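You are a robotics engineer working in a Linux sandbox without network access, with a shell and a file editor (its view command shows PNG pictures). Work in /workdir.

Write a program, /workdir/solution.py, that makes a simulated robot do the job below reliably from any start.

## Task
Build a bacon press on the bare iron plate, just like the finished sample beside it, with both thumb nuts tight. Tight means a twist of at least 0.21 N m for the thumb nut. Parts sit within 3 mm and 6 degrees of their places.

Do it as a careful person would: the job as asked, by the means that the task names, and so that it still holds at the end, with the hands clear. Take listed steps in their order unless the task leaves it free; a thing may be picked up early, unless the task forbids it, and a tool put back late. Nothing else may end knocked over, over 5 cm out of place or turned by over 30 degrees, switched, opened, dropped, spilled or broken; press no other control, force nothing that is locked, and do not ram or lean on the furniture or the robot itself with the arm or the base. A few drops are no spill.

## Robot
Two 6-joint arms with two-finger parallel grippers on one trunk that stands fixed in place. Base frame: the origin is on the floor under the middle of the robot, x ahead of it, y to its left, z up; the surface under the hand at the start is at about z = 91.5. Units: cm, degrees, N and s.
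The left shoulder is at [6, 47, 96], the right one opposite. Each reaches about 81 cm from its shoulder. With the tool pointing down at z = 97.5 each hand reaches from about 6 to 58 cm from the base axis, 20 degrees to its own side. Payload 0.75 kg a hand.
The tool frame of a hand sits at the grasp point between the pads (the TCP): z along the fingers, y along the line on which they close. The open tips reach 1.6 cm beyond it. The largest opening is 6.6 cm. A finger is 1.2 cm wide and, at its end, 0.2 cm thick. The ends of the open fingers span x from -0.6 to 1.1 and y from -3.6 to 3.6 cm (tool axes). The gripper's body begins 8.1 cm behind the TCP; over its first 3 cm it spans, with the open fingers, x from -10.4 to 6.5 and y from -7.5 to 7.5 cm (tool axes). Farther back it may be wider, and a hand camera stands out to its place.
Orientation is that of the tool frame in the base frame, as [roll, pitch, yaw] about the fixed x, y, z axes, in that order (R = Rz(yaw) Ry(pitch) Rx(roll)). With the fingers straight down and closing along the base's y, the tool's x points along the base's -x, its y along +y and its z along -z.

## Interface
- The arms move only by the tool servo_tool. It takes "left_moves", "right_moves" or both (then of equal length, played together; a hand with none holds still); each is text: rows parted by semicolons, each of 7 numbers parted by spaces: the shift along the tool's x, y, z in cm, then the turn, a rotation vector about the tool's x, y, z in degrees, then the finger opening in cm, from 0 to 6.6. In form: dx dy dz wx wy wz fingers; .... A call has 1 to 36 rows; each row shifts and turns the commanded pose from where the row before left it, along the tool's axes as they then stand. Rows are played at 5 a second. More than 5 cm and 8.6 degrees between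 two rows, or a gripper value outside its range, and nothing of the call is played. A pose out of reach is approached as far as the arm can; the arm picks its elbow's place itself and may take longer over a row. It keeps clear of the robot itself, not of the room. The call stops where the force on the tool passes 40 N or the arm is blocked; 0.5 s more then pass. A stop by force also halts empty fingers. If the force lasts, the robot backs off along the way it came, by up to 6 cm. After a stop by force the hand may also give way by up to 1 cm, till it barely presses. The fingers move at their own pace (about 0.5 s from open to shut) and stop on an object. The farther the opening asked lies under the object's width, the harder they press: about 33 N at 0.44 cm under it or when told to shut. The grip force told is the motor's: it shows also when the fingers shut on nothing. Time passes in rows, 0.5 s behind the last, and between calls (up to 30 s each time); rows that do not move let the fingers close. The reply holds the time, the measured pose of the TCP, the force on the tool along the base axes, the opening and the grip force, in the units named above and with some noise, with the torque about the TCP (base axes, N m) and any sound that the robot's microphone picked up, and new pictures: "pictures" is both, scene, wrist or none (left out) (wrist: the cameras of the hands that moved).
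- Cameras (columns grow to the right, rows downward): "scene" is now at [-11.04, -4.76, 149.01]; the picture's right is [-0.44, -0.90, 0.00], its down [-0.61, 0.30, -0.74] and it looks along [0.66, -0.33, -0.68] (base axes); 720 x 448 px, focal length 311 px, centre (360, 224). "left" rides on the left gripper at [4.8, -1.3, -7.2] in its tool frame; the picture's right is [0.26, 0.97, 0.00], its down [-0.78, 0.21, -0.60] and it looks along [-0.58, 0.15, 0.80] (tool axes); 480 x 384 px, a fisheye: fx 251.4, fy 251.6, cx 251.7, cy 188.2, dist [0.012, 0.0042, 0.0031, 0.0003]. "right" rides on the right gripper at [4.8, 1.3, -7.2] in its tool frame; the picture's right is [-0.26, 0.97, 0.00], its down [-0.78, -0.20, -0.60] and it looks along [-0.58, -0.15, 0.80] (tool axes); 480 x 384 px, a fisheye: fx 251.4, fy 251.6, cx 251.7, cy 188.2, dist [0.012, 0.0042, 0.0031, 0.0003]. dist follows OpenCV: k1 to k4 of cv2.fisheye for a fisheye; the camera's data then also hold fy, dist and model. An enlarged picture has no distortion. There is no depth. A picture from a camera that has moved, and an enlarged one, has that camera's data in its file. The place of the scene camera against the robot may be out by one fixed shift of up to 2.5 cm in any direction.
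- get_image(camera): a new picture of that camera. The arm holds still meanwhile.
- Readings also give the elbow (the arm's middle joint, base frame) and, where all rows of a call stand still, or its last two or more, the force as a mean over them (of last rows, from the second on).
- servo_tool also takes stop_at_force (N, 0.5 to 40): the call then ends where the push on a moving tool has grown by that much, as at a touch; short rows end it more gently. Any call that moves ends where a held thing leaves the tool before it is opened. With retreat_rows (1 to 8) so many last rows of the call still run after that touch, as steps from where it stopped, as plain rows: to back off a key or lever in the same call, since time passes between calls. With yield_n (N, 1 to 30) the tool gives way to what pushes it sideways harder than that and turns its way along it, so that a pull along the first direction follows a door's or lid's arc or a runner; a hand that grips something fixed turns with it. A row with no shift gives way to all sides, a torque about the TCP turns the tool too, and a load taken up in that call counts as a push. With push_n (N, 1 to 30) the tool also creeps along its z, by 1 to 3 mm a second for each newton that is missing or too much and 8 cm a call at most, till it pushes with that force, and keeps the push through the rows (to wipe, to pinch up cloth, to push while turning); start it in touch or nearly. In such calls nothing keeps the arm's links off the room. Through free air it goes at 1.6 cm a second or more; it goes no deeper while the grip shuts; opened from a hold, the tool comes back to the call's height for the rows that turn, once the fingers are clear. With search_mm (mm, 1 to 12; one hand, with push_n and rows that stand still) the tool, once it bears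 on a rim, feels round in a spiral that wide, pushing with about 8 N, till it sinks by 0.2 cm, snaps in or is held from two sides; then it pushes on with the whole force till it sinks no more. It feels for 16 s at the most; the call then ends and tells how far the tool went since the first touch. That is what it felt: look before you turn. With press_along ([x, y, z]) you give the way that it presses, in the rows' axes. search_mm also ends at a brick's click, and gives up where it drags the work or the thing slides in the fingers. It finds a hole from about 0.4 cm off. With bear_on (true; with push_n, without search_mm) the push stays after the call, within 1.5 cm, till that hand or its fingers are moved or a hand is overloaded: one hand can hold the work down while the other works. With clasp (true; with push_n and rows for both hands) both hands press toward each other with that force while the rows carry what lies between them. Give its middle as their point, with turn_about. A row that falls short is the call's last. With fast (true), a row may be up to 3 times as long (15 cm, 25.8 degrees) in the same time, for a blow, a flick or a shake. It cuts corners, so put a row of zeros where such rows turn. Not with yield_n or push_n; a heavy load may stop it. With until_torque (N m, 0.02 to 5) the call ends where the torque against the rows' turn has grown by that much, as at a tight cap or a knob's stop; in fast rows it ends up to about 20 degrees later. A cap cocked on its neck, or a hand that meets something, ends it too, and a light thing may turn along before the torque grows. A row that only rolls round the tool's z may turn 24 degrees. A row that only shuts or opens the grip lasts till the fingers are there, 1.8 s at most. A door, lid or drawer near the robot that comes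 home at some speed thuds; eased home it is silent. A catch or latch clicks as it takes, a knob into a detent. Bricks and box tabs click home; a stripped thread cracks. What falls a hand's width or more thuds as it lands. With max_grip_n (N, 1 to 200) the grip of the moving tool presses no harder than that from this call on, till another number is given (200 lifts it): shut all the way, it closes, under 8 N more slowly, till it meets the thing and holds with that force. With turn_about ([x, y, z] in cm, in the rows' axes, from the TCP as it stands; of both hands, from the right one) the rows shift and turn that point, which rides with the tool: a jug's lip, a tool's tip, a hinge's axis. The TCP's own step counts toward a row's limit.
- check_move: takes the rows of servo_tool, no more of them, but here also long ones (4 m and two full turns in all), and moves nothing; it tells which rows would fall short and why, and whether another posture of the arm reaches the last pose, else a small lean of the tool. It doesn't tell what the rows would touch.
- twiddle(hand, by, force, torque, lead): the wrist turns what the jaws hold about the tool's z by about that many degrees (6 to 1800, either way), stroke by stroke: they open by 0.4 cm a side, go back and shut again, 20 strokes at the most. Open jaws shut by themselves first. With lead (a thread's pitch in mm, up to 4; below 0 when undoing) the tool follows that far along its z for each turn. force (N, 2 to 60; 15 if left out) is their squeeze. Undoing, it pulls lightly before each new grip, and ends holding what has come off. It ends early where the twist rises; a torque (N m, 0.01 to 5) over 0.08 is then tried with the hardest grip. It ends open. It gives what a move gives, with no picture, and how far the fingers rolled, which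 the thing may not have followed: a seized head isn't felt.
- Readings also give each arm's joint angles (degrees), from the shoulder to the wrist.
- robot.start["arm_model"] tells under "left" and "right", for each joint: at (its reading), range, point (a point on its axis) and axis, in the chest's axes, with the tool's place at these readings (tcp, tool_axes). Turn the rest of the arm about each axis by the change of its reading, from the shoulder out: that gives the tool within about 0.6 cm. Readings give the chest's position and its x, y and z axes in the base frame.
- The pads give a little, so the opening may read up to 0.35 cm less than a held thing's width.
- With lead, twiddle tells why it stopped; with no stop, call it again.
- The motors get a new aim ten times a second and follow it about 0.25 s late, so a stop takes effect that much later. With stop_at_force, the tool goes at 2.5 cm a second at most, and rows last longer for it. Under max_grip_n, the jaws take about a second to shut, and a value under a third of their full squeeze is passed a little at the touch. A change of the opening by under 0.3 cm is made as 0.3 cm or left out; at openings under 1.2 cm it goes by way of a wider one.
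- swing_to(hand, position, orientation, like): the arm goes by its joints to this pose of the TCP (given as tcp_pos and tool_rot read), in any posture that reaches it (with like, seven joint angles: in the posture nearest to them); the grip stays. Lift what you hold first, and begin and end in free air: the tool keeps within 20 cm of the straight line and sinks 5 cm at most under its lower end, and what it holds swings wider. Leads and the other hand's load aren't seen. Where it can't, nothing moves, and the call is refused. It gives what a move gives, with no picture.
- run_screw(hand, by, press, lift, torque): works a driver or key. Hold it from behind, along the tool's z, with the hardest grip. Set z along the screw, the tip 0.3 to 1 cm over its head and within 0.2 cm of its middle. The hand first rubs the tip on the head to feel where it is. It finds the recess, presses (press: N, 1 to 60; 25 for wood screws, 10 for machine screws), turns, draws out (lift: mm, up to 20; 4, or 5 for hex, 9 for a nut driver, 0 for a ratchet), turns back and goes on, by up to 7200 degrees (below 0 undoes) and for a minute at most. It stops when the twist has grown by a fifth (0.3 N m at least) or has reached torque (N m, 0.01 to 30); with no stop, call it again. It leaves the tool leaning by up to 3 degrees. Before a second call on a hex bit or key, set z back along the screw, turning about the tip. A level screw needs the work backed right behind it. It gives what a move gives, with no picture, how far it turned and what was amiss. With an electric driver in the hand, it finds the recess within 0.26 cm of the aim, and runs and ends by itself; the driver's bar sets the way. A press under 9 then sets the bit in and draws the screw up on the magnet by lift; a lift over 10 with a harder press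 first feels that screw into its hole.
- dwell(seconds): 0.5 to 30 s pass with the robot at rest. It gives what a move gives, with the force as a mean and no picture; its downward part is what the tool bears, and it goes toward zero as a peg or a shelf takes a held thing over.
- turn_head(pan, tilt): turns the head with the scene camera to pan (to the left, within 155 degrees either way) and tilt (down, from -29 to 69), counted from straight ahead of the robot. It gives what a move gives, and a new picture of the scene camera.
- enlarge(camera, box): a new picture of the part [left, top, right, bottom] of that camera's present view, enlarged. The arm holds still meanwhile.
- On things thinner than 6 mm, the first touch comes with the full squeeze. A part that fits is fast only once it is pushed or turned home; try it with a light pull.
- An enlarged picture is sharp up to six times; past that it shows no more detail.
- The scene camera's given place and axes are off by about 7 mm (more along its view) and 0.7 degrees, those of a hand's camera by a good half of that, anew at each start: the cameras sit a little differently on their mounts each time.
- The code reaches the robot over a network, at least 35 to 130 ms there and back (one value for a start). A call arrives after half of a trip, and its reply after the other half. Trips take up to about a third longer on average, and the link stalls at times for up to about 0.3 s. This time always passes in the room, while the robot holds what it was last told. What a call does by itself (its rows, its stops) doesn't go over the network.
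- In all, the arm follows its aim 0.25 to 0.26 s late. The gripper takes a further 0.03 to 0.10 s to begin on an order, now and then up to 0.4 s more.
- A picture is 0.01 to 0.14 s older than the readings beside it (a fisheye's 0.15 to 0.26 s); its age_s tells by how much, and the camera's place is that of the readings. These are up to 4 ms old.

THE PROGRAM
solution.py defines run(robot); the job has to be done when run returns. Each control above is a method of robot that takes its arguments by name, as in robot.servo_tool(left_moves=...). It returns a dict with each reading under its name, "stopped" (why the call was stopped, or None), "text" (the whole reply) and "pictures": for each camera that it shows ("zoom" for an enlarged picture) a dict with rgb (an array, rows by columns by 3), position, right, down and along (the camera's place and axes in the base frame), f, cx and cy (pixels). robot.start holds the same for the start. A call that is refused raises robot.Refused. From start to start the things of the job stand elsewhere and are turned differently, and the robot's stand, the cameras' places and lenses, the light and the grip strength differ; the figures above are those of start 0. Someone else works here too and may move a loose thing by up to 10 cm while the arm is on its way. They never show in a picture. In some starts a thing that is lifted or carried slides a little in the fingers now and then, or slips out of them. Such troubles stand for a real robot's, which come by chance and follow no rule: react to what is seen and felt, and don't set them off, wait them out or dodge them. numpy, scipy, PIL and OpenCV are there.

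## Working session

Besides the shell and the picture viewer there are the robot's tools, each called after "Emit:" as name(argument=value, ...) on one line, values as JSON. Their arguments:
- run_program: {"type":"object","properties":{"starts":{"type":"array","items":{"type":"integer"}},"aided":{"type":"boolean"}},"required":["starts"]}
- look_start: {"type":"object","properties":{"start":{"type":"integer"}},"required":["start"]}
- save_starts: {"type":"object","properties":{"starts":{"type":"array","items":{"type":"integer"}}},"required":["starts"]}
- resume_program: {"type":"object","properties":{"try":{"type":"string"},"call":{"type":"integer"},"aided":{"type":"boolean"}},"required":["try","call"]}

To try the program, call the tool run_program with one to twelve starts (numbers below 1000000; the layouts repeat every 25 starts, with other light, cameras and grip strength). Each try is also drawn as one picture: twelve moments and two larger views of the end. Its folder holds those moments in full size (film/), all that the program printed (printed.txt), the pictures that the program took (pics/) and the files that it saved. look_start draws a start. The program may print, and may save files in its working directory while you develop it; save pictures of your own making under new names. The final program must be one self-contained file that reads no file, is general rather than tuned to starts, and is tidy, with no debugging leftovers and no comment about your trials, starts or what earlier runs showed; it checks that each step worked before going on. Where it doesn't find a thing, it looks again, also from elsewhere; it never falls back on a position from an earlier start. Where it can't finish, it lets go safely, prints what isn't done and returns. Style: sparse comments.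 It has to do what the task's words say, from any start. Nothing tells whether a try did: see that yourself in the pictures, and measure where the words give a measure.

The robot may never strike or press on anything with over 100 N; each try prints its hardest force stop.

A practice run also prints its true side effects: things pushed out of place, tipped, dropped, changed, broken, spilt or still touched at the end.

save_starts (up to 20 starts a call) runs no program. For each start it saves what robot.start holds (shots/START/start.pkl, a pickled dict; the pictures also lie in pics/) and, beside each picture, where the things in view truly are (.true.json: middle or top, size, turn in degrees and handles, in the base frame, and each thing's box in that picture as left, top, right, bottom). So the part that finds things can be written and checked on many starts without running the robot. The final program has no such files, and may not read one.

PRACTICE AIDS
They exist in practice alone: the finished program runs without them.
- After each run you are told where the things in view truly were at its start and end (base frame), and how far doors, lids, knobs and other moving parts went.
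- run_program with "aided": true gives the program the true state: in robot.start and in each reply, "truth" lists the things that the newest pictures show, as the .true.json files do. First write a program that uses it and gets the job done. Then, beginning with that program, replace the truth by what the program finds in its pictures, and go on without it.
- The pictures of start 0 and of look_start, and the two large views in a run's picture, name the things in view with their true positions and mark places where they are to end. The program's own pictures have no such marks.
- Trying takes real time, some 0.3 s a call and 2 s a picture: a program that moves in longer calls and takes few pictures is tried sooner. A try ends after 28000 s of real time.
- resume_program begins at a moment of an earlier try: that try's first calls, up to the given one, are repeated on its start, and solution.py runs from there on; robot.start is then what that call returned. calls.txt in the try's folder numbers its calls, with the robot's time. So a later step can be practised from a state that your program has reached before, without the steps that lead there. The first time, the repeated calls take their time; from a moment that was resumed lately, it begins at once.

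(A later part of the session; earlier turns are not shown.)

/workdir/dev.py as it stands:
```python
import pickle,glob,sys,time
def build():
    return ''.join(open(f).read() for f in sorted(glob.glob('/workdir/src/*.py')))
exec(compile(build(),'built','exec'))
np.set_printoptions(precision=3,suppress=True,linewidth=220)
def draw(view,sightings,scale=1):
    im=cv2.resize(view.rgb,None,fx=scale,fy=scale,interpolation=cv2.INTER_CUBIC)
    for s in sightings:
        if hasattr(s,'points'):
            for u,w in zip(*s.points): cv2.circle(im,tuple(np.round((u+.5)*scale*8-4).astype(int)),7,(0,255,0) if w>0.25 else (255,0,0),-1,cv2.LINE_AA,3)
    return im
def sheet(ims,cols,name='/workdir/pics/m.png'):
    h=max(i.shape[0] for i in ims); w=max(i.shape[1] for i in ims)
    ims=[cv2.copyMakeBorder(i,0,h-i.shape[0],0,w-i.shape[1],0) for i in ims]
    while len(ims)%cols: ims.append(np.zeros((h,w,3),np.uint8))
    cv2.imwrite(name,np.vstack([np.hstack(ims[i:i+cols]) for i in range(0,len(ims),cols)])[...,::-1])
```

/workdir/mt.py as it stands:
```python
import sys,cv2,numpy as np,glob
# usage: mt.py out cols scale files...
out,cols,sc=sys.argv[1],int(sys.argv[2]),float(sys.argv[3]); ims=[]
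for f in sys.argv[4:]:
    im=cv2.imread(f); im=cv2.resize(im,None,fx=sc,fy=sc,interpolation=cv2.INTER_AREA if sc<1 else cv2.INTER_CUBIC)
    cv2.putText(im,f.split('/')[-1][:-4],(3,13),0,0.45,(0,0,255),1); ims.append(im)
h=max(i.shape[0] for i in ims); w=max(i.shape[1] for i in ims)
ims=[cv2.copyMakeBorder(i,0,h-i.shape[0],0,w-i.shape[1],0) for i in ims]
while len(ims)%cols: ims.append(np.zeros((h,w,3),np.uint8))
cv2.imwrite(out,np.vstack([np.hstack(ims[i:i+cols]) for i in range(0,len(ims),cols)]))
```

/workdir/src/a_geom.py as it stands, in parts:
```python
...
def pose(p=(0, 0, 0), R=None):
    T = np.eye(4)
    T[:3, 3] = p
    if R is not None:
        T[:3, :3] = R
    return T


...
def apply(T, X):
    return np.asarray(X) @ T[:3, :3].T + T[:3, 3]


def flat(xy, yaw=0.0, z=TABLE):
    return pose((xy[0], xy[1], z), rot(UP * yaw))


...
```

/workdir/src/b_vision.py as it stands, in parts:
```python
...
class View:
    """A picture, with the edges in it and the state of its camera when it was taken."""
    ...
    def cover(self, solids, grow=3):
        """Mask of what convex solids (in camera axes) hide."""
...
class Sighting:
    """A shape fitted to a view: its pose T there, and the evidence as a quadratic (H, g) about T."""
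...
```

Emit:
run_program(starts=[0,1,2,3,4,5,6,7,8,9,10,11], aided=true)

```text
start 0: the program ran to its end; ended at 3 s after 5 calls; force stops 0; side effects: none; picture: runs/012_start0/film.png
truly, at the start (base frame, cm): bacon press plate middle [43.5, -14.9, 96.9], turned -96.0 degrees; press weight middle [44.0, 5.0, 92.1], turned -83.0 degrees; copper heat shield middle [34.7, 2.7, 92.0], turned -102.0 degrees; walnut grip middle [47.5, -32.3, 92.5], turned -88.0 degrees; steel spacer middle [40.0, -38.7, 93.2], turned 83.0 degrees; brass ferrule middle [51.5, -44.5, 92.3], turned -129.0 degrees; steel spacer middle [39.4, -27.7, 93.2], turned -180.0 degrees; brass ferrule middle [59.8, -34.3, 92.3], turned 13.0 degrees; thumb nut middle [33.8, -9.4, 92.2], turned -110.0 degrees; thumb nut middle [33.6, -24.9, 92.2], turned -91.0 degrees
truly, at the end (base frame, cm): bacon press plate middle [43.5, -14.9, 96.9], turned -96.0 degrees; press weight middle [44.0, 5.0, 92.1], turned -83.0 degrees; copper heat shield middle [34.7, 2.7, 92.0], turned -102.0 degrees; walnut grip middle [47.5, -32.3, 92.5], turned -88.0 degrees; steel spacer middle [40.0, -38.7, 93.2], turned 83.0 degrees; brass ferrule middle [51.5, -44.5, 92.3], turned -129.0 degrees; steel spacer middle [39.4, -27.7, 93.2], turned -180.0 degrees; brass ferrule middle [59.8, -34.3, 92.3], turned 13.0 degrees; thumb nut middle [33.8, -9.4, 92.2], turned -110.0 degrees; thumb nut middle [33.6, -24.9, 92.2], turned -91.0 degrees

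start 1: the program ran to its end; ended at 4 s after 5 calls; force stops 0; side effects: none; picture: runs/012_start1/film.png
truly, at the start (base frame, cm): bacon press plate middle [45.6, -12.1, 96.9], turned -94.0 degrees; press weight middle [44.0, 8.4, 92.1], turned -96.0 degrees; copper heat shield middle [34.2, 10.4, 92.0], turned -78.0 degrees; walnut grip middle [44.7, -29.9, 92.5], turned -112.0 degrees; steel spacer middle [45.9, -41.1, 93.2], turned 27.0 degrees; brass ferrule middle [38.7, -45.6, 92.3], turned 34.0 degrees; steel spacer middle [33.3, -22.2, 93.2], turned -97.0 degrees; brass ferrule middle [59.3, -20.7, 92.3], turned -179.0 degrees; thumb nut middle [34.1, -1.1, 92.2], turned 125.0 degrees; thumb nut middle [34.5, -11.1, 92.2], turned -50.0 degrees
truly, at the end (base frame, cm): bacon press plate middle [45.6, -12.1, 96.9], turned -94.0 degrees; press weight middle [44.0, 8.4, 92.1], turned -96.0 degrees; copper heat shield middle [34.2, 10.4, 92.0], turned -78.0 degrees; walnut grip middle [44.7, -29.9, 92.5], turned -112.0 degrees; steel spacer middle [45.9, -41.1, 93.2], turned 27.0 degrees; brass ferrule middle [38.7, -45.6, 92.3], turned 34.0 degrees; steel spacer middle [33.3, -22.2, 93.2], turned -97.0 degrees; brass ferrule middle [59.3, -20.7, 92.3], turned -179.0 degrees; thumb nut middle [34.1, -1.1, 92.2], turned 125.0 degrees; thumb nut middle [34.5, -11.1, 92.2], turned -50.0 degrees

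start 2: the program ran to its end; ended at 5 s after 6 calls; force stops 0; side effects: none; picture: runs/012_start2/film.png
truly, at the start (base frame, cm): bacon press plate middle [54.6, -0.7, 96.9], turned -172.0 degrees; press weight middle [50.8, 20.3, 92.1], turned -81.0 degrees; copper heat shield middle [42.8, 18.0, 92.0], turned 91.0 degrees; walnut grip middle [59.1, -19.4, 92.5], turned -96.0 degrees; steel spacer middle [41.4, 3.2, 93.2], turned -69.0 degrees; brass ferrule middle [51.7, -18.1, 92.3], turned 85.0 degrees; steel spacer middle [46.4, -17.6, 93.2], turned 158.0 degrees; brass ferrule middle [55.9, -34.3, 92.3], turned 111.0 degrees; thumb nut middle [38.8, -1.1, 92.2], turned -1.0 degrees; thumb nut middle [40.8, -10.5, 92.2], turned 26.0 degrees; finished sample press middle [61.5, 17.5, 97.1], turned -90.0 degrees
truly, at the end (base frame, cm): bacon press plate middle [54.6, -0.7, 96.9], turned -172.0 degrees; press weight middle [50.8, 20.3, 92.1], turned -81.0 degrees; copper heat shield middle [42.8, 18.0, 92.0], turned 91.0 degrees; walnut grip middle [59.1, -19.4, 92.5], turned -96.0 degrees; steel spacer middle [41.4, 3.2, 93.2], turned -69.0 degrees; brass ferrule middle [51.7, -18.1, 92.3], turned 85.0 degrees; steel spacer middle [46.4, -17.6, 93.2], turned 158.0 degrees; brass ferrule middle [55.9, -34.3, 92.3], turned 111.0 degrees; thumb nut middle [38.8, -1.1, 92.2], turned -1.0 degrees; thumb nut middle [40.8, -10.5, 92.2], turned 26.0 degrees

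start 3: the program ran to its end; ended at 3 s after 5 calls; force stops 0; side effects: none; picture: runs/012_start3/film.png
truly, at the start (base frame, cm): bacon press plate middle [50.0, -4.9, 96.9], turned -180.0 degrees; press weight middle [44.4, 9.6, 92.1], turned -105.0 degrees; copper heat shield middle [33.5, 15.4, 92.0], turned -84.0 degrees; walnut grip middle [48.2, -21.6, 92.5], turned -67.0 degrees; steel spacer middle [37.0, -14.2, 93.2], turned 173.0 degrees; brass ferrule middle [46.1, -34.6, 92.3], turned 71.0 degrees; steel spacer middle [61.1, -20.2, 93.2], turned -150.0 degrees; brass ferrule middle [33.1, -18.7, 92.3], turned -130.0 degrees; thumb nut middle [37.0, 3.7, 92.2], turned -92.0 degrees; thumb nut middle [36.5, -1.7, 92.2], turned -119.0 degrees
truly, at the end (base frame, cm): bacon press plate middle [50.0, -4.9, 96.9], turned -180.0 degrees; press weight middle [44.4, 9.6, 92.1], turned -105.0 degrees; copper heat shield middle [33.5, 15.4, 92.0], turned -84.0 degrees; walnut grip middle [48.2, -21.6, 92.5], turned -67.0 degrees; steel spacer middle [37.0, -14.2, 93.2], turned 173.0 degrees; brass ferrule middle [46.1, -34.6, 92.3], turned 71.0 degrees; steel spacer middle [61.1, -20.2, 93.2], turned -150.0 degrees; brass ferrule middle [33.1, -18.7, 92.3], turned -130.0 degrees; thumb nut middle [37.0, 3.7, 92.2], turned -92.0 degrees; thumb nut middle [36.5, -1.7, 92.2], turned -119.0 degrees

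start 4: the program ran to its end; ended at 3 s after 5 calls; force stops 0; side effects: none; picture: runs/012_start4/film.png
truly, at the start (base frame, cm): bacon press plate middle [45.4, -8.0, 96.9], turned -89.0 degrees; press weight middle [42.0, 13.3, 92.1], turned -94.0 degrees; copper heat shield middle [34.2, 11.0, 92.0], turned -83.0 degrees; walnut grip middle [48.1, -29.7, 92.5], turned -86.0 degrees; steel spacer middle [58.7, -13.2, 93.2], turned 5.0 degrees; brass ferrule middle [34.5, -13.7, 92.3], turned 39.0 degrees; steel spacer middle [39.5, -38.9, 93.2], turned 27.0 degrees; brass ferrule middle [41.9, -33.0, 92.3], turned -61.0 degrees; thumb nut middle [31.4, -4.7, 92.2], turned 120.0 degrees; thumb nut middle [36.1, -22.0, 92.2], turned -81.0 degrees
truly, at the end (base frame, cm): bacon press plate middle [45.4, -8.0, 96.9], turned -89.0 degrees; press weight middle [42.0, 13.3, 92.1], turned -94.0 degrees; copper heat shield middle [34.2, 11.0, 92.0], turned -83.0 degrees; walnut grip middle [48.1, -29.7, 92.5], turned -86.0 degrees; steel spacer middle [58.7, -13.2, 93.2], turned 5.0 degrees; brass ferrule middle [34.5, -13.7, 92.3], turned 39.0 degrees; steel spacer middle [39.5, -38.9, 93.2], turned 27.0 degrees; brass ferrule middle [41.9, -33.0, 92.3], turned -61.0 degrees; thumb nut middle [31.4, -4.7, 92.2], turned 120.0 degrees; thumb nut middle [36.1, -22.0, 92.2], turned -81.0 degrees

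start 5: the program ran to its end; ended at 3 s after 5 calls; force stops 0; side effects: none; picture: runs/012_start5/film.png
truly, at the start (base frame, cm): bacon press plate middle [44.2, -2.7, 96.9], turned -84.0 degrees; press weight middle [44.6, 19.3, 92.1], turned 78.0 degrees; copper heat shield middle [35.4, 18.7, 92.0], turned -106.0 degrees; walnut grip middle [43.0, -21.7, 92.5], turned -97.0 degrees; steel spacer middle [49.3, -32.8, 93.2], turned 38.0 degrees; brass ferrule middle [60.9, -3.0, 92.3], turned -157.0 degrees; steel spacer middle [33.2, -14.1, 93.2], turned -34.0 degrees; brass ferrule middle [43.1, -33.0, 92.3], turned 27.0 degrees; thumb nut middle [35.3, 3.2, 92.2], turned 174.0 degrees; thumb nut middle [30.0, -1.1, 92.2], turned -101.0 degrees
truly, at the end (base frame, cm): bacon press plate middle [44.2, -2.7, 96.9], turned -84.0 degrees; press weight middle [44.6, 19.3, 92.1], turned 78.0 degrees; copper heat shield middle [35.4, 18.7, 92.0], turned -106.0 degrees; walnut grip middle [43.0, -21.7, 92.5], turned -97.0 degrees; steel spacer middle [49.3, -32.8, 93.2], turned 38.0 degrees; brass ferrule middle [60.9, -3.0, 92.3], turned -157.0 degrees; steel spacer middle [33.2, -14.1, 93.2], turned -34.0 degrees; brass ferrule middle [43.1, -33.0, 92.3], turned 27.0 degrees; thumb nut middle [35.3, 3.2, 92.2], turned 174.0 degrees; thumb nut middle [30.0, -1.1, 92.2], turned -101.0 degrees

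start 6: the program ran to its end; ended at 3 s after 5 calls; force stops 0; side effects: none; picture: runs/012_start6/film.png
truly, at the start (base frame, cm): bacon press plate middle [45.1, -8.3, 96.9], turned -89.0 degrees; press weight middle [46.0, 10.8, 92.1], turned 90.0 degrees; copper heat shield middle [37.5, 13.7, 92.0], turned -114.0 degrees; walnut grip middle [48.9, -28.4, 92.5], turned -76.0 degrees; steel spacer middle [37.2, -31.1, 93.2], turned -109.0 degrees; brass ferrule middle [36.0, -25.7, 92.3], turned 144.0 degrees; steel spacer middle [58.9, -11.5, 93.2], turned 175.0 degrees; brass ferrule middle [55.8, -24.2, 92.3], turned -39.0 degrees; thumb nut middle [34.1, -5.9, 92.2], turned -125.0 degrees; thumb nut middle [35.9, -20.8, 92.2], turned 137.0 degrees
truly, at the end (base frame, cm): bacon press plate middle [45.1, -8.3, 96.9], turned -89.0 degrees; press weight middle [46.0, 10.8, 92.1], turned 90.0 degrees; copper heat shield middle [37.5, 13.7, 92.0], turned -114.0 degrees; walnut grip middle [48.9, -28.4, 92.5], turned -76.0 degrees; steel spacer middle [37.2, -31.1, 93.2], turned -109.0 degrees; brass ferrule middle [36.0, -25.7, 92.3], turned 144.0 degrees; steel spacer middle [58.9, -11.5, 93.2], turned 175.0 degrees; brass ferrule middle [55.8, -24.2, 92.3], turned -39.0 degrees; thumb nut middle [34.1, -5.9, 92.2], turned -125.0 degrees; thumb nut middle [35.9, -20.8, 92.2], turned 137.0 degrees

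start 7: the program ran to its end; ended at 5 s after 6 calls; force stops 0; side effects: none; picture: runs/012_start7/film.png
truly, at the start (base frame, cm): bacon press plate middle [52.5, 2.3, 96.9], turned -154.0 degrees; press weight middle [43.5, 19.5, 92.1], turned -76.0 degrees; copper heat shield middle [32.9, 27.1, 92.0], turned 79.0 degrees; walnut grip middle [46.4, -17.0, 92.5], turned -125.0 degrees; steel spacer middle [45.4, -26.8, 93.2], turned 40.0 degrees; brass ferrule middle [35.1, 2.7, 92.3], turned -128.0 degrees; steel spacer middle [31.9, -11.2, 93.2], turned 15.0 degrees; brass ferrule middle [35.9, -30.2, 92.3], turned 147.0 degrees; thumb nut middle [29.7, 17.0, 92.2], turned -5.0 degrees; thumb nut middle [38.7, -4.2, 92.2], turned 32.0 degrees; finished sample press middle [56.5, 22.5, 97.1], turned -90.0 degrees
truly, at the end (base frame, cm): bacon press plate middle [52.5, 2.3, 96.9], turned -154.0 degrees; press weight middle [43.5, 19.5, 92.1], turned -76.0 degrees; copper heat shield middle [32.9, 27.1, 92.0], turned 79.0 degrees; walnut grip middle [46.4, -17.0, 92.5], turned -125.0 degrees; steel spacer middle [45.4, -26.8, 93.2], turned 40.0 degrees; brass ferrule middle [35.1, 2.7, 92.3], turned -128.0 degrees; steel spacer middle [31.9, -11.2, 93.2], turned 15.0 degrees; brass ferrule middle [35.9, -30.2, 92.3], turned 147.0 degrees; thumb nut middle [29.7, 17.0, 92.2], turned -5.0 degrees; thumb nut middle [38.7, -4.2, 92.2], turned 32.0 degrees; finished sample press middle [56.5, 22.5, 97.1], turned -90.0 degrees

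start 8: the program ran to its end; ended at 3 s after 5 calls; force stops 0; side effects: none; picture: runs/012_start8/film.png
truly, at the start (base frame, cm): bacon press plate middle [48.6, -10.6, 96.9], turned 88.0 degrees; press weight middle [47.8, 8.5, 92.1], turned -80.0 degrees; copper heat shield middle [40.0, 10.5, 92.0], turned -88.0 degrees; walnut grip middle [58.0, -28.0, 92.5], turned -92.0 degrees; steel spacer middle [48.2, -36.9, 93.2], turned -77.0 degrees; brass ferrule middle [45.8, -30.7, 92.3], turned -125.0 degrees; steel spacer middle [59.2, -13.4, 93.2], turned 85.0 degrees; brass ferrule middle [38.6, -17.5, 92.3], turned -98.0 degrees; thumb nut middle [38.6, -9.8, 92.2], turned -34.0 degrees; thumb nut middle [47.0, -23.3, 92.2], turned 95.0 degrees
truly, at the end (base frame, cm): bacon press plate middle [48.6, -10.6, 96.9], turned 88.0 degrees; press weight middle [47.8, 8.5, 92.1], turned -80.0 degrees; copper heat shield middle [40.0, 10.5, 92.0], turned -88.0 degrees; walnut grip middle [58.0, -28.0, 92.5], turned -92.0 degrees; steel spacer middle [48.2, -36.9, 93.2], turned -77.0 degrees; brass ferrule middle [45.8, -30.7, 92.3], turned -125.0 degrees; steel spacer middle [59.2, -13.4, 93.2], turned 85.0 degrees; brass ferrule middle [38.6, -17.5, 92.3], turned -98.0 degrees; thumb nut middle [38.6, -9.8, 92.2], turned -34.0 degrees; thumb nut middle [47.0, -23.3, 92.2], turned 95.0 degrees

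start 9: the program ran to its end; ended at 3 s after 5 calls; force stops 0; side effects: none; picture: runs/012_start9/film.png
truly, at the start (base frame, cm): bacon press plate middle [49.6, -7.1, 96.9], turned -91.0 degrees; press weight middle [51.8, 15.7, 92.1], turned -89.0 degrees; copper heat shield middle [41.0, 14.4, 92.0], turned -96.0 degrees; walnut grip middle [50.8, -25.7, 92.5], turned -108.0 degrees; steel spacer middle [59.5, -12.8, 93.2], turned -165.0 degrees; brass ferrule middle [41.9, -40.3, 92.3], turned -54.0 degrees; steel spacer middle [49.7, -35.9, 93.2], turned -157.0 degrees; brass ferrule middle [41.7, -30.0, 92.3], turned -112.0 degrees; thumb nut middle [38.5, 1.6, 92.2], turned 111.0 degrees; thumb nut middle [38.9, -21.9, 92.2], turned -35.0 degrees
truly, at the end (base frame, cm): bacon press plate middle [49.6, -7.1, 96.9], turned -91.0 degrees; press weight middle [51.8, 15.7, 92.1], turned -89.0 degrees; copper heat shield middle [41.0, 14.4, 92.0], turned -96.0 degrees; walnut grip middle [50.8, -25.7, 92.5], turned -108.0 degrees; steel spacer middle [59.5, -12.8, 93.2], turned -165.0 degrees; brass ferrule middle [41.9, -40.3, 92.3], turned -54.0 degrees; steel spacer middle [49.7, -35.9, 93.2], turned -157.0 degrees; brass ferrule middle [41.7, -30.0, 92.3], turned -112.0 degrees; thumb nut middle [38.5, 1.6, 92.2], turned 111.0 degrees; thumb nut middle [38.9, -21.9, 92.2], turned -35.0 degrees

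start 10: the program ran to its end; ended at 3 s after 5 calls; force stops 0; side effects: none; picture: runs/012_start10/film.png
truly, at the start (base frame, cm): bacon press plate middle [43.2, -11.1, 96.9], turned -89.0 degrees; press weight middle [44.2, 8.4, 92.1], turned -116.0 degrees; copper heat shield middle [34.1, 9.6, 92.0], turned -101.0 degrees; walnut grip middle [53.1, -21.4, 92.5], turned -108.0 degrees; steel spacer middle [34.4, -42.4, 93.2], turned 144.0 degrees; brass ferrule middle [37.4, -26.5, 92.3], turned -107.0 degrees; steel spacer middle [58.2, -10.0, 93.2], turned -113.0 degrees; brass ferrule middle [44.8, -44.8, 92.3], turned 119.0 degrees; thumb nut middle [35.0, -3.5, 92.2], turned -101.0 degrees; thumb nut middle [35.2, -8.5, 92.2], turned -178.0 degrees; finished sample press middle [56.5, 7.5, 97.1], turned -90.0 degrees
truly, at the end (base frame, cm): bacon press plate middle [43.2, -11.1, 96.9], turned -89.0 degrees; press weight middle [44.2, 8.4, 92.1], turned -116.0 degrees; copper heat shield middle [34.1, 9.6, 92.0], turned -101.0 degrees; walnut grip middle [53.1, -21.4, 92.5], turned -108.0 degrees; steel spacer middle [34.4, -42.4, 93.2], turned 144.0 degrees; brass ferrule middle [37.4, -26.5, 92.3], turned -107.0 degrees; steel spacer middle [58.2, -10.0, 93.2], turned -113.0 degrees; brass ferrule middle [44.8, -44.8, 92.3], turned 119.0 degrees; thumb nut middle [35.0, -3.5, 92.2], turned -101.0 degrees; thumb nut middle [35.2, -8.5, 92.2], turned -178.0 degrees

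start 11: the program ran to its end; ended at 3 s after 5 calls; force stops 0; side effects: none; picture: runs/012_start11/film.png
truly, at the start (base frame, cm): bacon press plate middle [41.6, -10.9, 96.9], turned -91.0 degrees; press weight middle [43.7, 10.1, 92.1], turned -88.0 degrees; copper heat shield middle [35.4, 11.0, 92.0], turned -99.0 degrees; walnut grip middle [51.3, -32.8, 92.5], turned -102.0 degrees; steel spacer middle [59.2, -12.5, 93.2], turned 151.0 degrees; brass ferrule middle [57.6, -34.7, 92.3], turned -104.0 degrees; steel spacer middle [56.5, -43.5, 93.2], turned -123.0 degrees; brass ferrule middle [39.2, -42.7, 92.3], turned -169.0 degrees; thumb nut middle [32.3, -10.6, 92.2], turned -55.0 degrees; thumb nut middle [39.5, -24.5, 92.2], turned -68.0 degrees
truly, at the end (base frame, cm): bacon press plate middle [41.6, -10.9, 96.9], turned -91.0 degrees; press weight middle [43.7, 10.1, 92.1], turned -88.0 degrees; copper heat shield middle [35.4, 11.0, 92.0], turned -99.0 degrees; walnut grip middle [51.3, -32.8, 92.5], turned -102.0 degrees; steel spacer middle [59.2, -12.5, 93.2], turned 151.0 degrees; brass ferrule middle [57.6, -34.7, 92.3], turned -104.0 degrees; steel spacer middle [56.5, -43.5, 93.2], turned -123.0 degrees; brass ferrule middle [39.2, -42.7, 92.3], turned -169.0 degrees; thumb nut middle [32.3, -10.6, 92.2], turned -55.0 degrees; thumb nut middle [39.5, -24.5, 92.2], turned -68.0 degrees
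```

```bash
cd /workdir; ls runs; ls runs/012_start3/pics
```

```text
002_start1
004_start0
005_start0
006_start0
007_start0
008_start0
009_start0
010_start0
011_start0
011_start25
012_start0
012_start1
012_start10
012_start11
012_start2
012_start3
012_start4
012_start5
012_start6
012_start7
012_start8
012_start9
000_left.json
000_left.png
000_right.json
000_right.png
000_scene.json
000_scene.png
002_scene.json
002_scene.png
003_zoom.json
003_zoom.png
004_zoom.json
004_zoom.png
005_zoom.json
005_zoom.png
```

```bash
cd /workdir && python3 mt.py pics/m.png 3 0.75 $(for s in 0 2 5 7; do ls runs/012_start$s/pics/*zoom.png | tac; done); python3 mt.py pics/m2.png 4 0.55 $(for s in 1 3 4 6 8 9 10 11; do ls runs/012_start$s/pics/*zoom.png | tac | head -2; done)
```

```text
(no output)
```

View /workdir/pics/m.png

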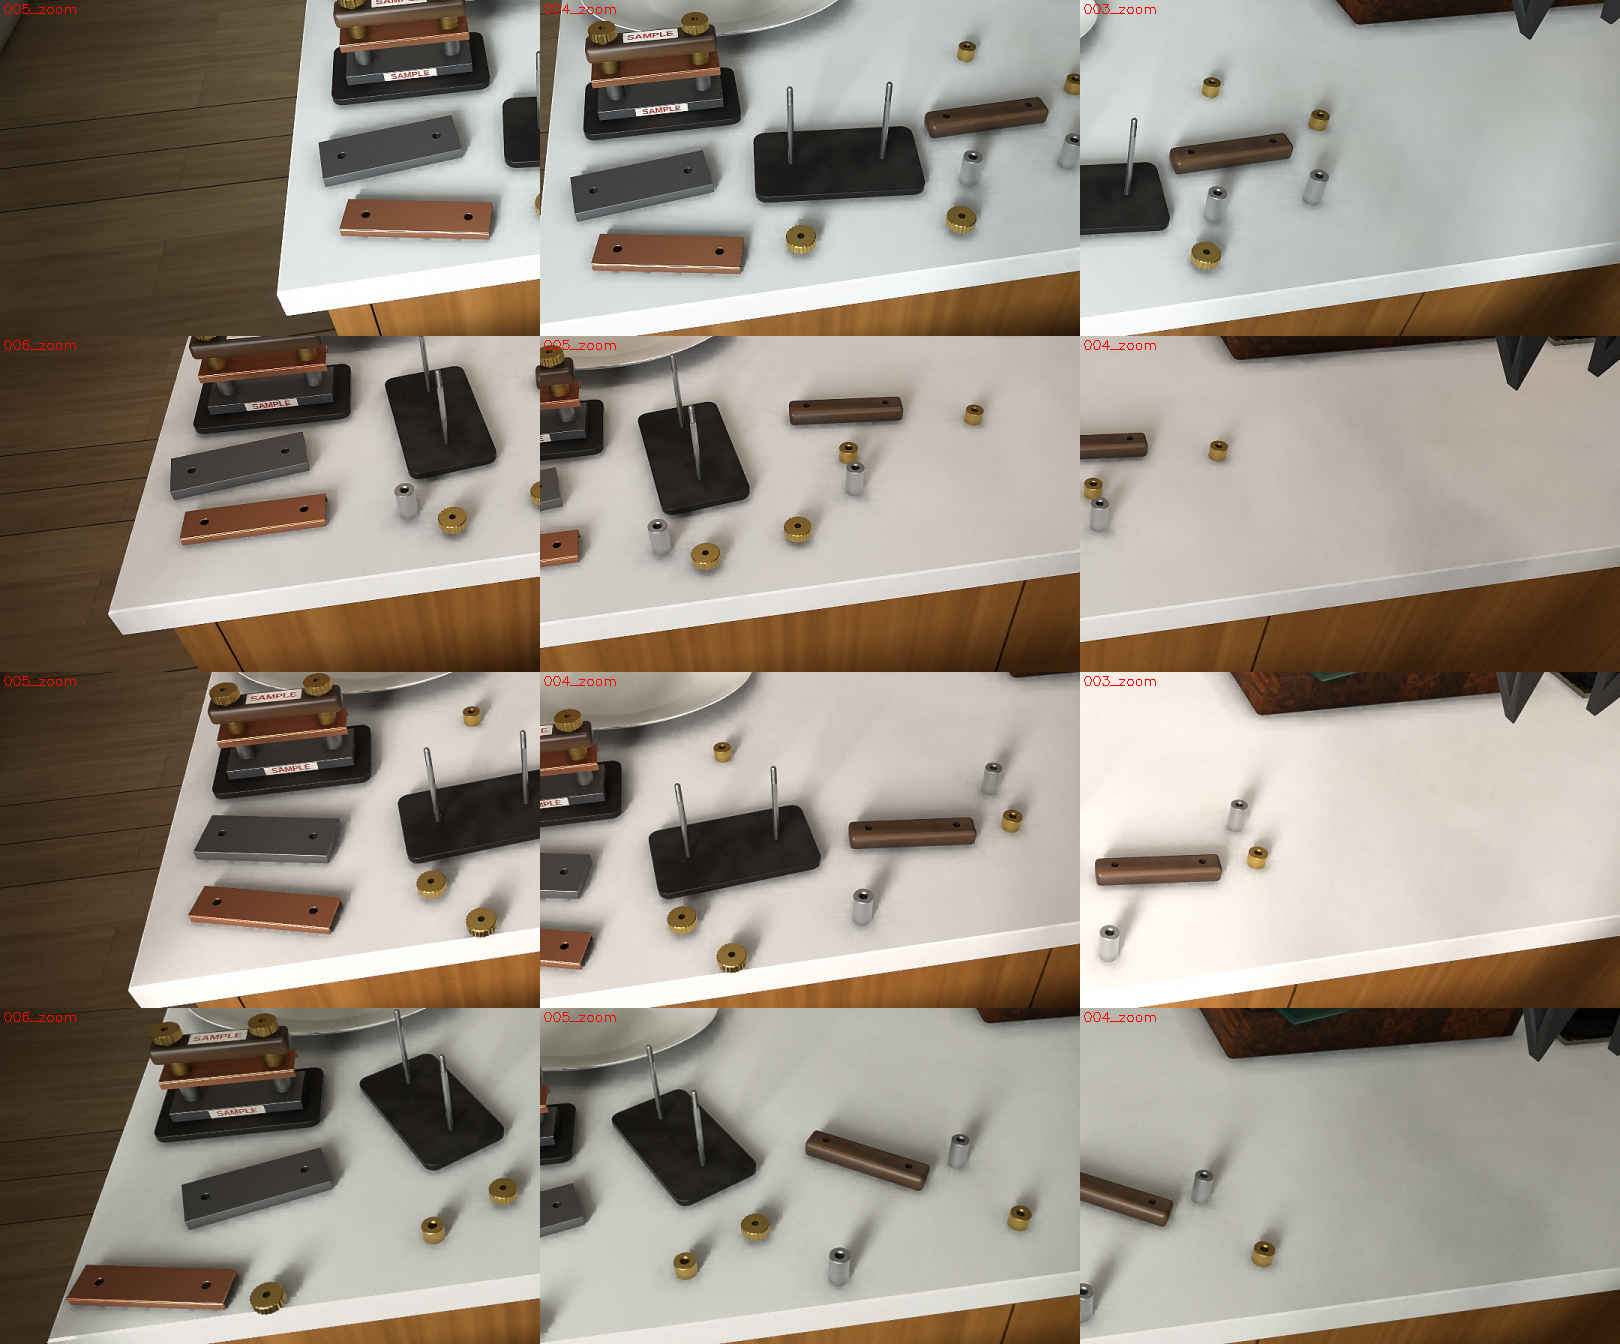

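View /workdir/pics/m2.png

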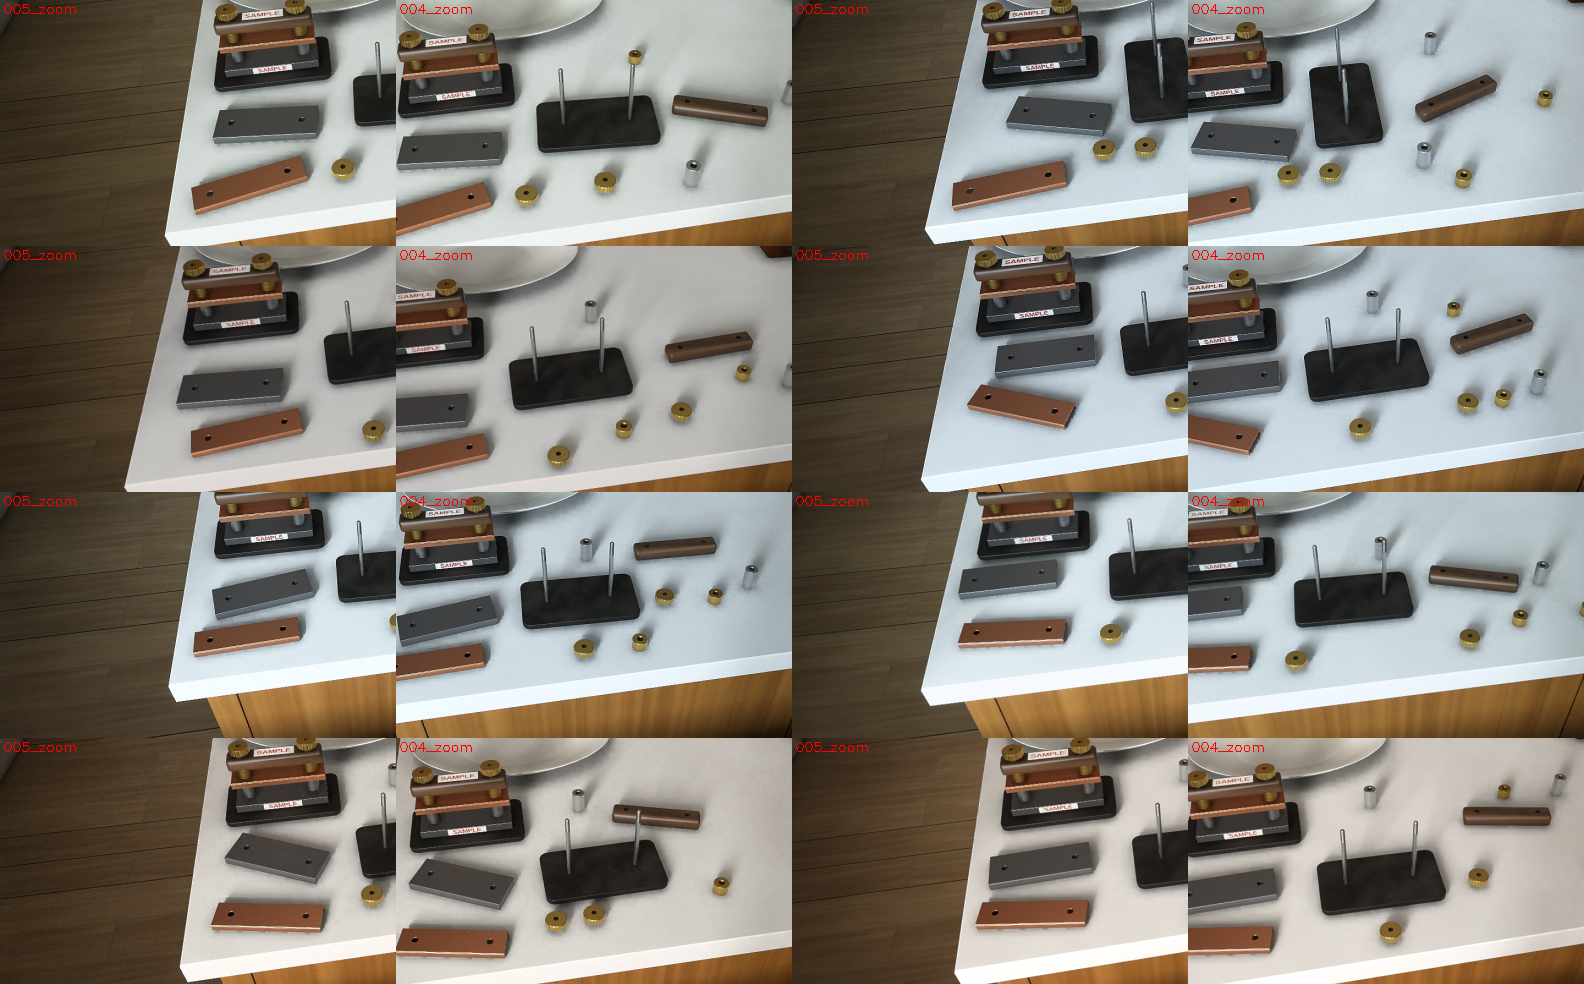

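```bash
cd /workdir && cat > an8.py <<'EOF'
from dev import *
KIND={'plate':'plate','weight':'weight','shield':'shield','grip':'grip','spacer':'spacer','ferrule':'ferrule','nut':'nut'}
out={k:[] for k in KIND}
for s in range(12):
    L=pickle.load(open(f'runs/012_start{s}/log.pkl','rb')); Z=[r for n,k,r in L if n=='enlarge']
    tabs=[]
    for r in Z:
        p=r['pictures']['zoom']; v=View(p,'scene'); C=pose(p['position'],np.c_[p['right'],p['down'],p['along']])
        im=p['rgb'].astype(np.float32); g=im.min(2); white=np.median(im[g>0.8*np.percentile(g,90)],0); tabs.append(white)
        rho=(cv2.GaussianBlur(im,(0,0),1)+2)/white
        for t in r['truth']:
            k=t['name'].split()[-1]
            if k not in KIND: continue
            W=flat(t['centre'],t['yaw']*DEG); A=np.eye(6); A[:3,:3]=W[:3,:3].T
            sg=Sighting(v,SHAPES[k],inv(C)@W,np.diag([1.5,1.5,0,0,0,.02])**2)
            if sg.score<0.3 or sg.seen<.95: continue
            m=~cv2.dilate((~v.cover([apply(sg.T,SHAPES[k].solids[0])],0)).astype(np.uint8),np.ones((5,5))).astype(bool)
            x=rho[m]; f=np.c_[x.mean(1),np.log(x[:,0]/x[:,1]),np.log(x[:,1]/x[:,2])]
            out[k].append(np.r_[np.percentile(f,[15,50,85],axis=0).T.ravel(),sg.score])
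    print(s,tabs)
for k,v in out.items(): v=np.array(v); print(k,len(v),'\n',v.min(0),'\n',np.median(v,0),'\n',v.max(0))
EOF
python3 an8.py | cut -c1-200
```

```text
0 [array([186., 191., 188.], dtype=float32), array([200., 205., 202.], dtype=float32), array([218., 224., 222.], dtype=float32)]
1 [array([179., 185., 179.], dtype=float32), array([197., 203., 198.], dtype=float32), array([207., 213., 208.], dtype=float32)]
2 [array([187., 179., 170.], dtype=float32), array([202., 194., 186.], dtype=float32), array([206., 200., 193.], dtype=float32)]
3 [array([177., 188., 193.], dtype=float32), array([192., 205., 211.], dtype=float32), array([197., 210., 217.], dtype=float32)]
4 [array([165., 164., 159.], dtype=float32), array([181., 180., 177.], dtype=float32), array([187., 186., 183.], dtype=float32)]
5 [array([233., 224., 215.], dtype=float32), array([210., 202., 194.], dtype=float32), array([219., 211., 203.], dtype=float32)]
6 [array([177., 188., 194.], dtype=float32), array([189., 202., 210.], dtype=float32), array([201., 214., 224.], dtype=float32)]
7 [array([181., 181., 172.], dtype=float32), array([188., 187., 178.], dtype=float32), array([190., 190., 181.], dtype=float32)]
8 [array([182., 194., 200.], dtype=float32), array([193., 205., 212.], dtype=float32), array([215., 227., 234.], dtype=float32)]
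9 [array([193., 205., 208.], dtype=float32), array([196., 209., 214.], dtype=float32), array([217., 229., 234.], dtype=float32)]
10 [array([217., 211., 203.], dtype=float32), array([201., 196., 189.], dtype=float32), array([213., 208., 201.], dtype=float32)]
11 [array([187., 181., 172.], dtype=float32), array([208., 202., 194.], dtype=float32), array([221., 215., 207.], dtype=float32)]
plate 13 
 [0.125 0.156 0.183 0.007 0.03  0.046 0.011 0.035 0.048 0.528] 
 [0.141 0.17  0.2   0.02  0.051 0.069 0.033 0.065 0.079 0.6  ] 
 [0.149 0.177 0.208 0.05  0.074 0.096 0.055 0.087 0.113 0.755]
weight 17 
 [ 0.275  0.301  0.401 -0.031  0.016  0.03  -0.028 -0.003  0.009  0.562] 
 [ 0.316  0.328  0.452 -0.008  0.024  0.043 -0.017  0.013  0.019  0.748] 
 [ 0.348  0.358  0.548  0.01   0.055  0.072 -0.004  0.028  0.044  0.811]
shield 14 
 [0.273 0.321 0.384 0.354 0.45  0.463 0.215 0.34  0.351 0.557] 
 [0.353 0.393 0.545 0.395 0.471 0.487 0.27  0.358 0.374 0.743] 
 [0.405 0.441 0.599 0.412 0.511 0.531 0.302 0.391 0.418 0.79 ]
grip 22 
 [0.233 0.273 0.356 0.151 0.234 0.275 0.108 0.2   0.252 0.633] 
 [0.26  0.321 0.427 0.221 0.259 0.296 0.174 0.23  0.286 0.797] 
 [0.31  0.38  0.613 0.242 0.274 0.308 0.207 0.252 0.306 0.888]
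spacer 37 
 [ 0.37   0.61   0.673 -0.024 -0.017  0.001 -0.026 -0.022  0.004  0.595] 
 [ 0.489  0.76   0.818 -0.015 -0.011  0.019 -0.011 -0.007  0.024  0.685] 
 [0.622 0.894 0.943 0.002 0.006 0.052 0.004 0.009 0.043 0.775]
ferrule 43 
 [0.285 0.405 0.473 0.156 0.174 0.214 0.469 0.564 0.663 0.713] 
 [0.36  0.515 0.645 0.17  0.189 0.246 0.556 0.609 0.732 0.764] 
 [0.46  0.629 0.764 0.199 0.211 0.309 0.608 0.674 0.79  0.808]
nut 41 
 [0.339 0.348 0.428 0.157 0.2   0.204 0.521 0.638 0.653 0.558] 
 [0.426 0.443 0.623 0.175 0.218 0.226 0.564 0.681 0.703 0.69 ] 
 [0.498 0.521 0.723 0.2   0.239 0.247 0.594 0.724 0.751 0.749]
```

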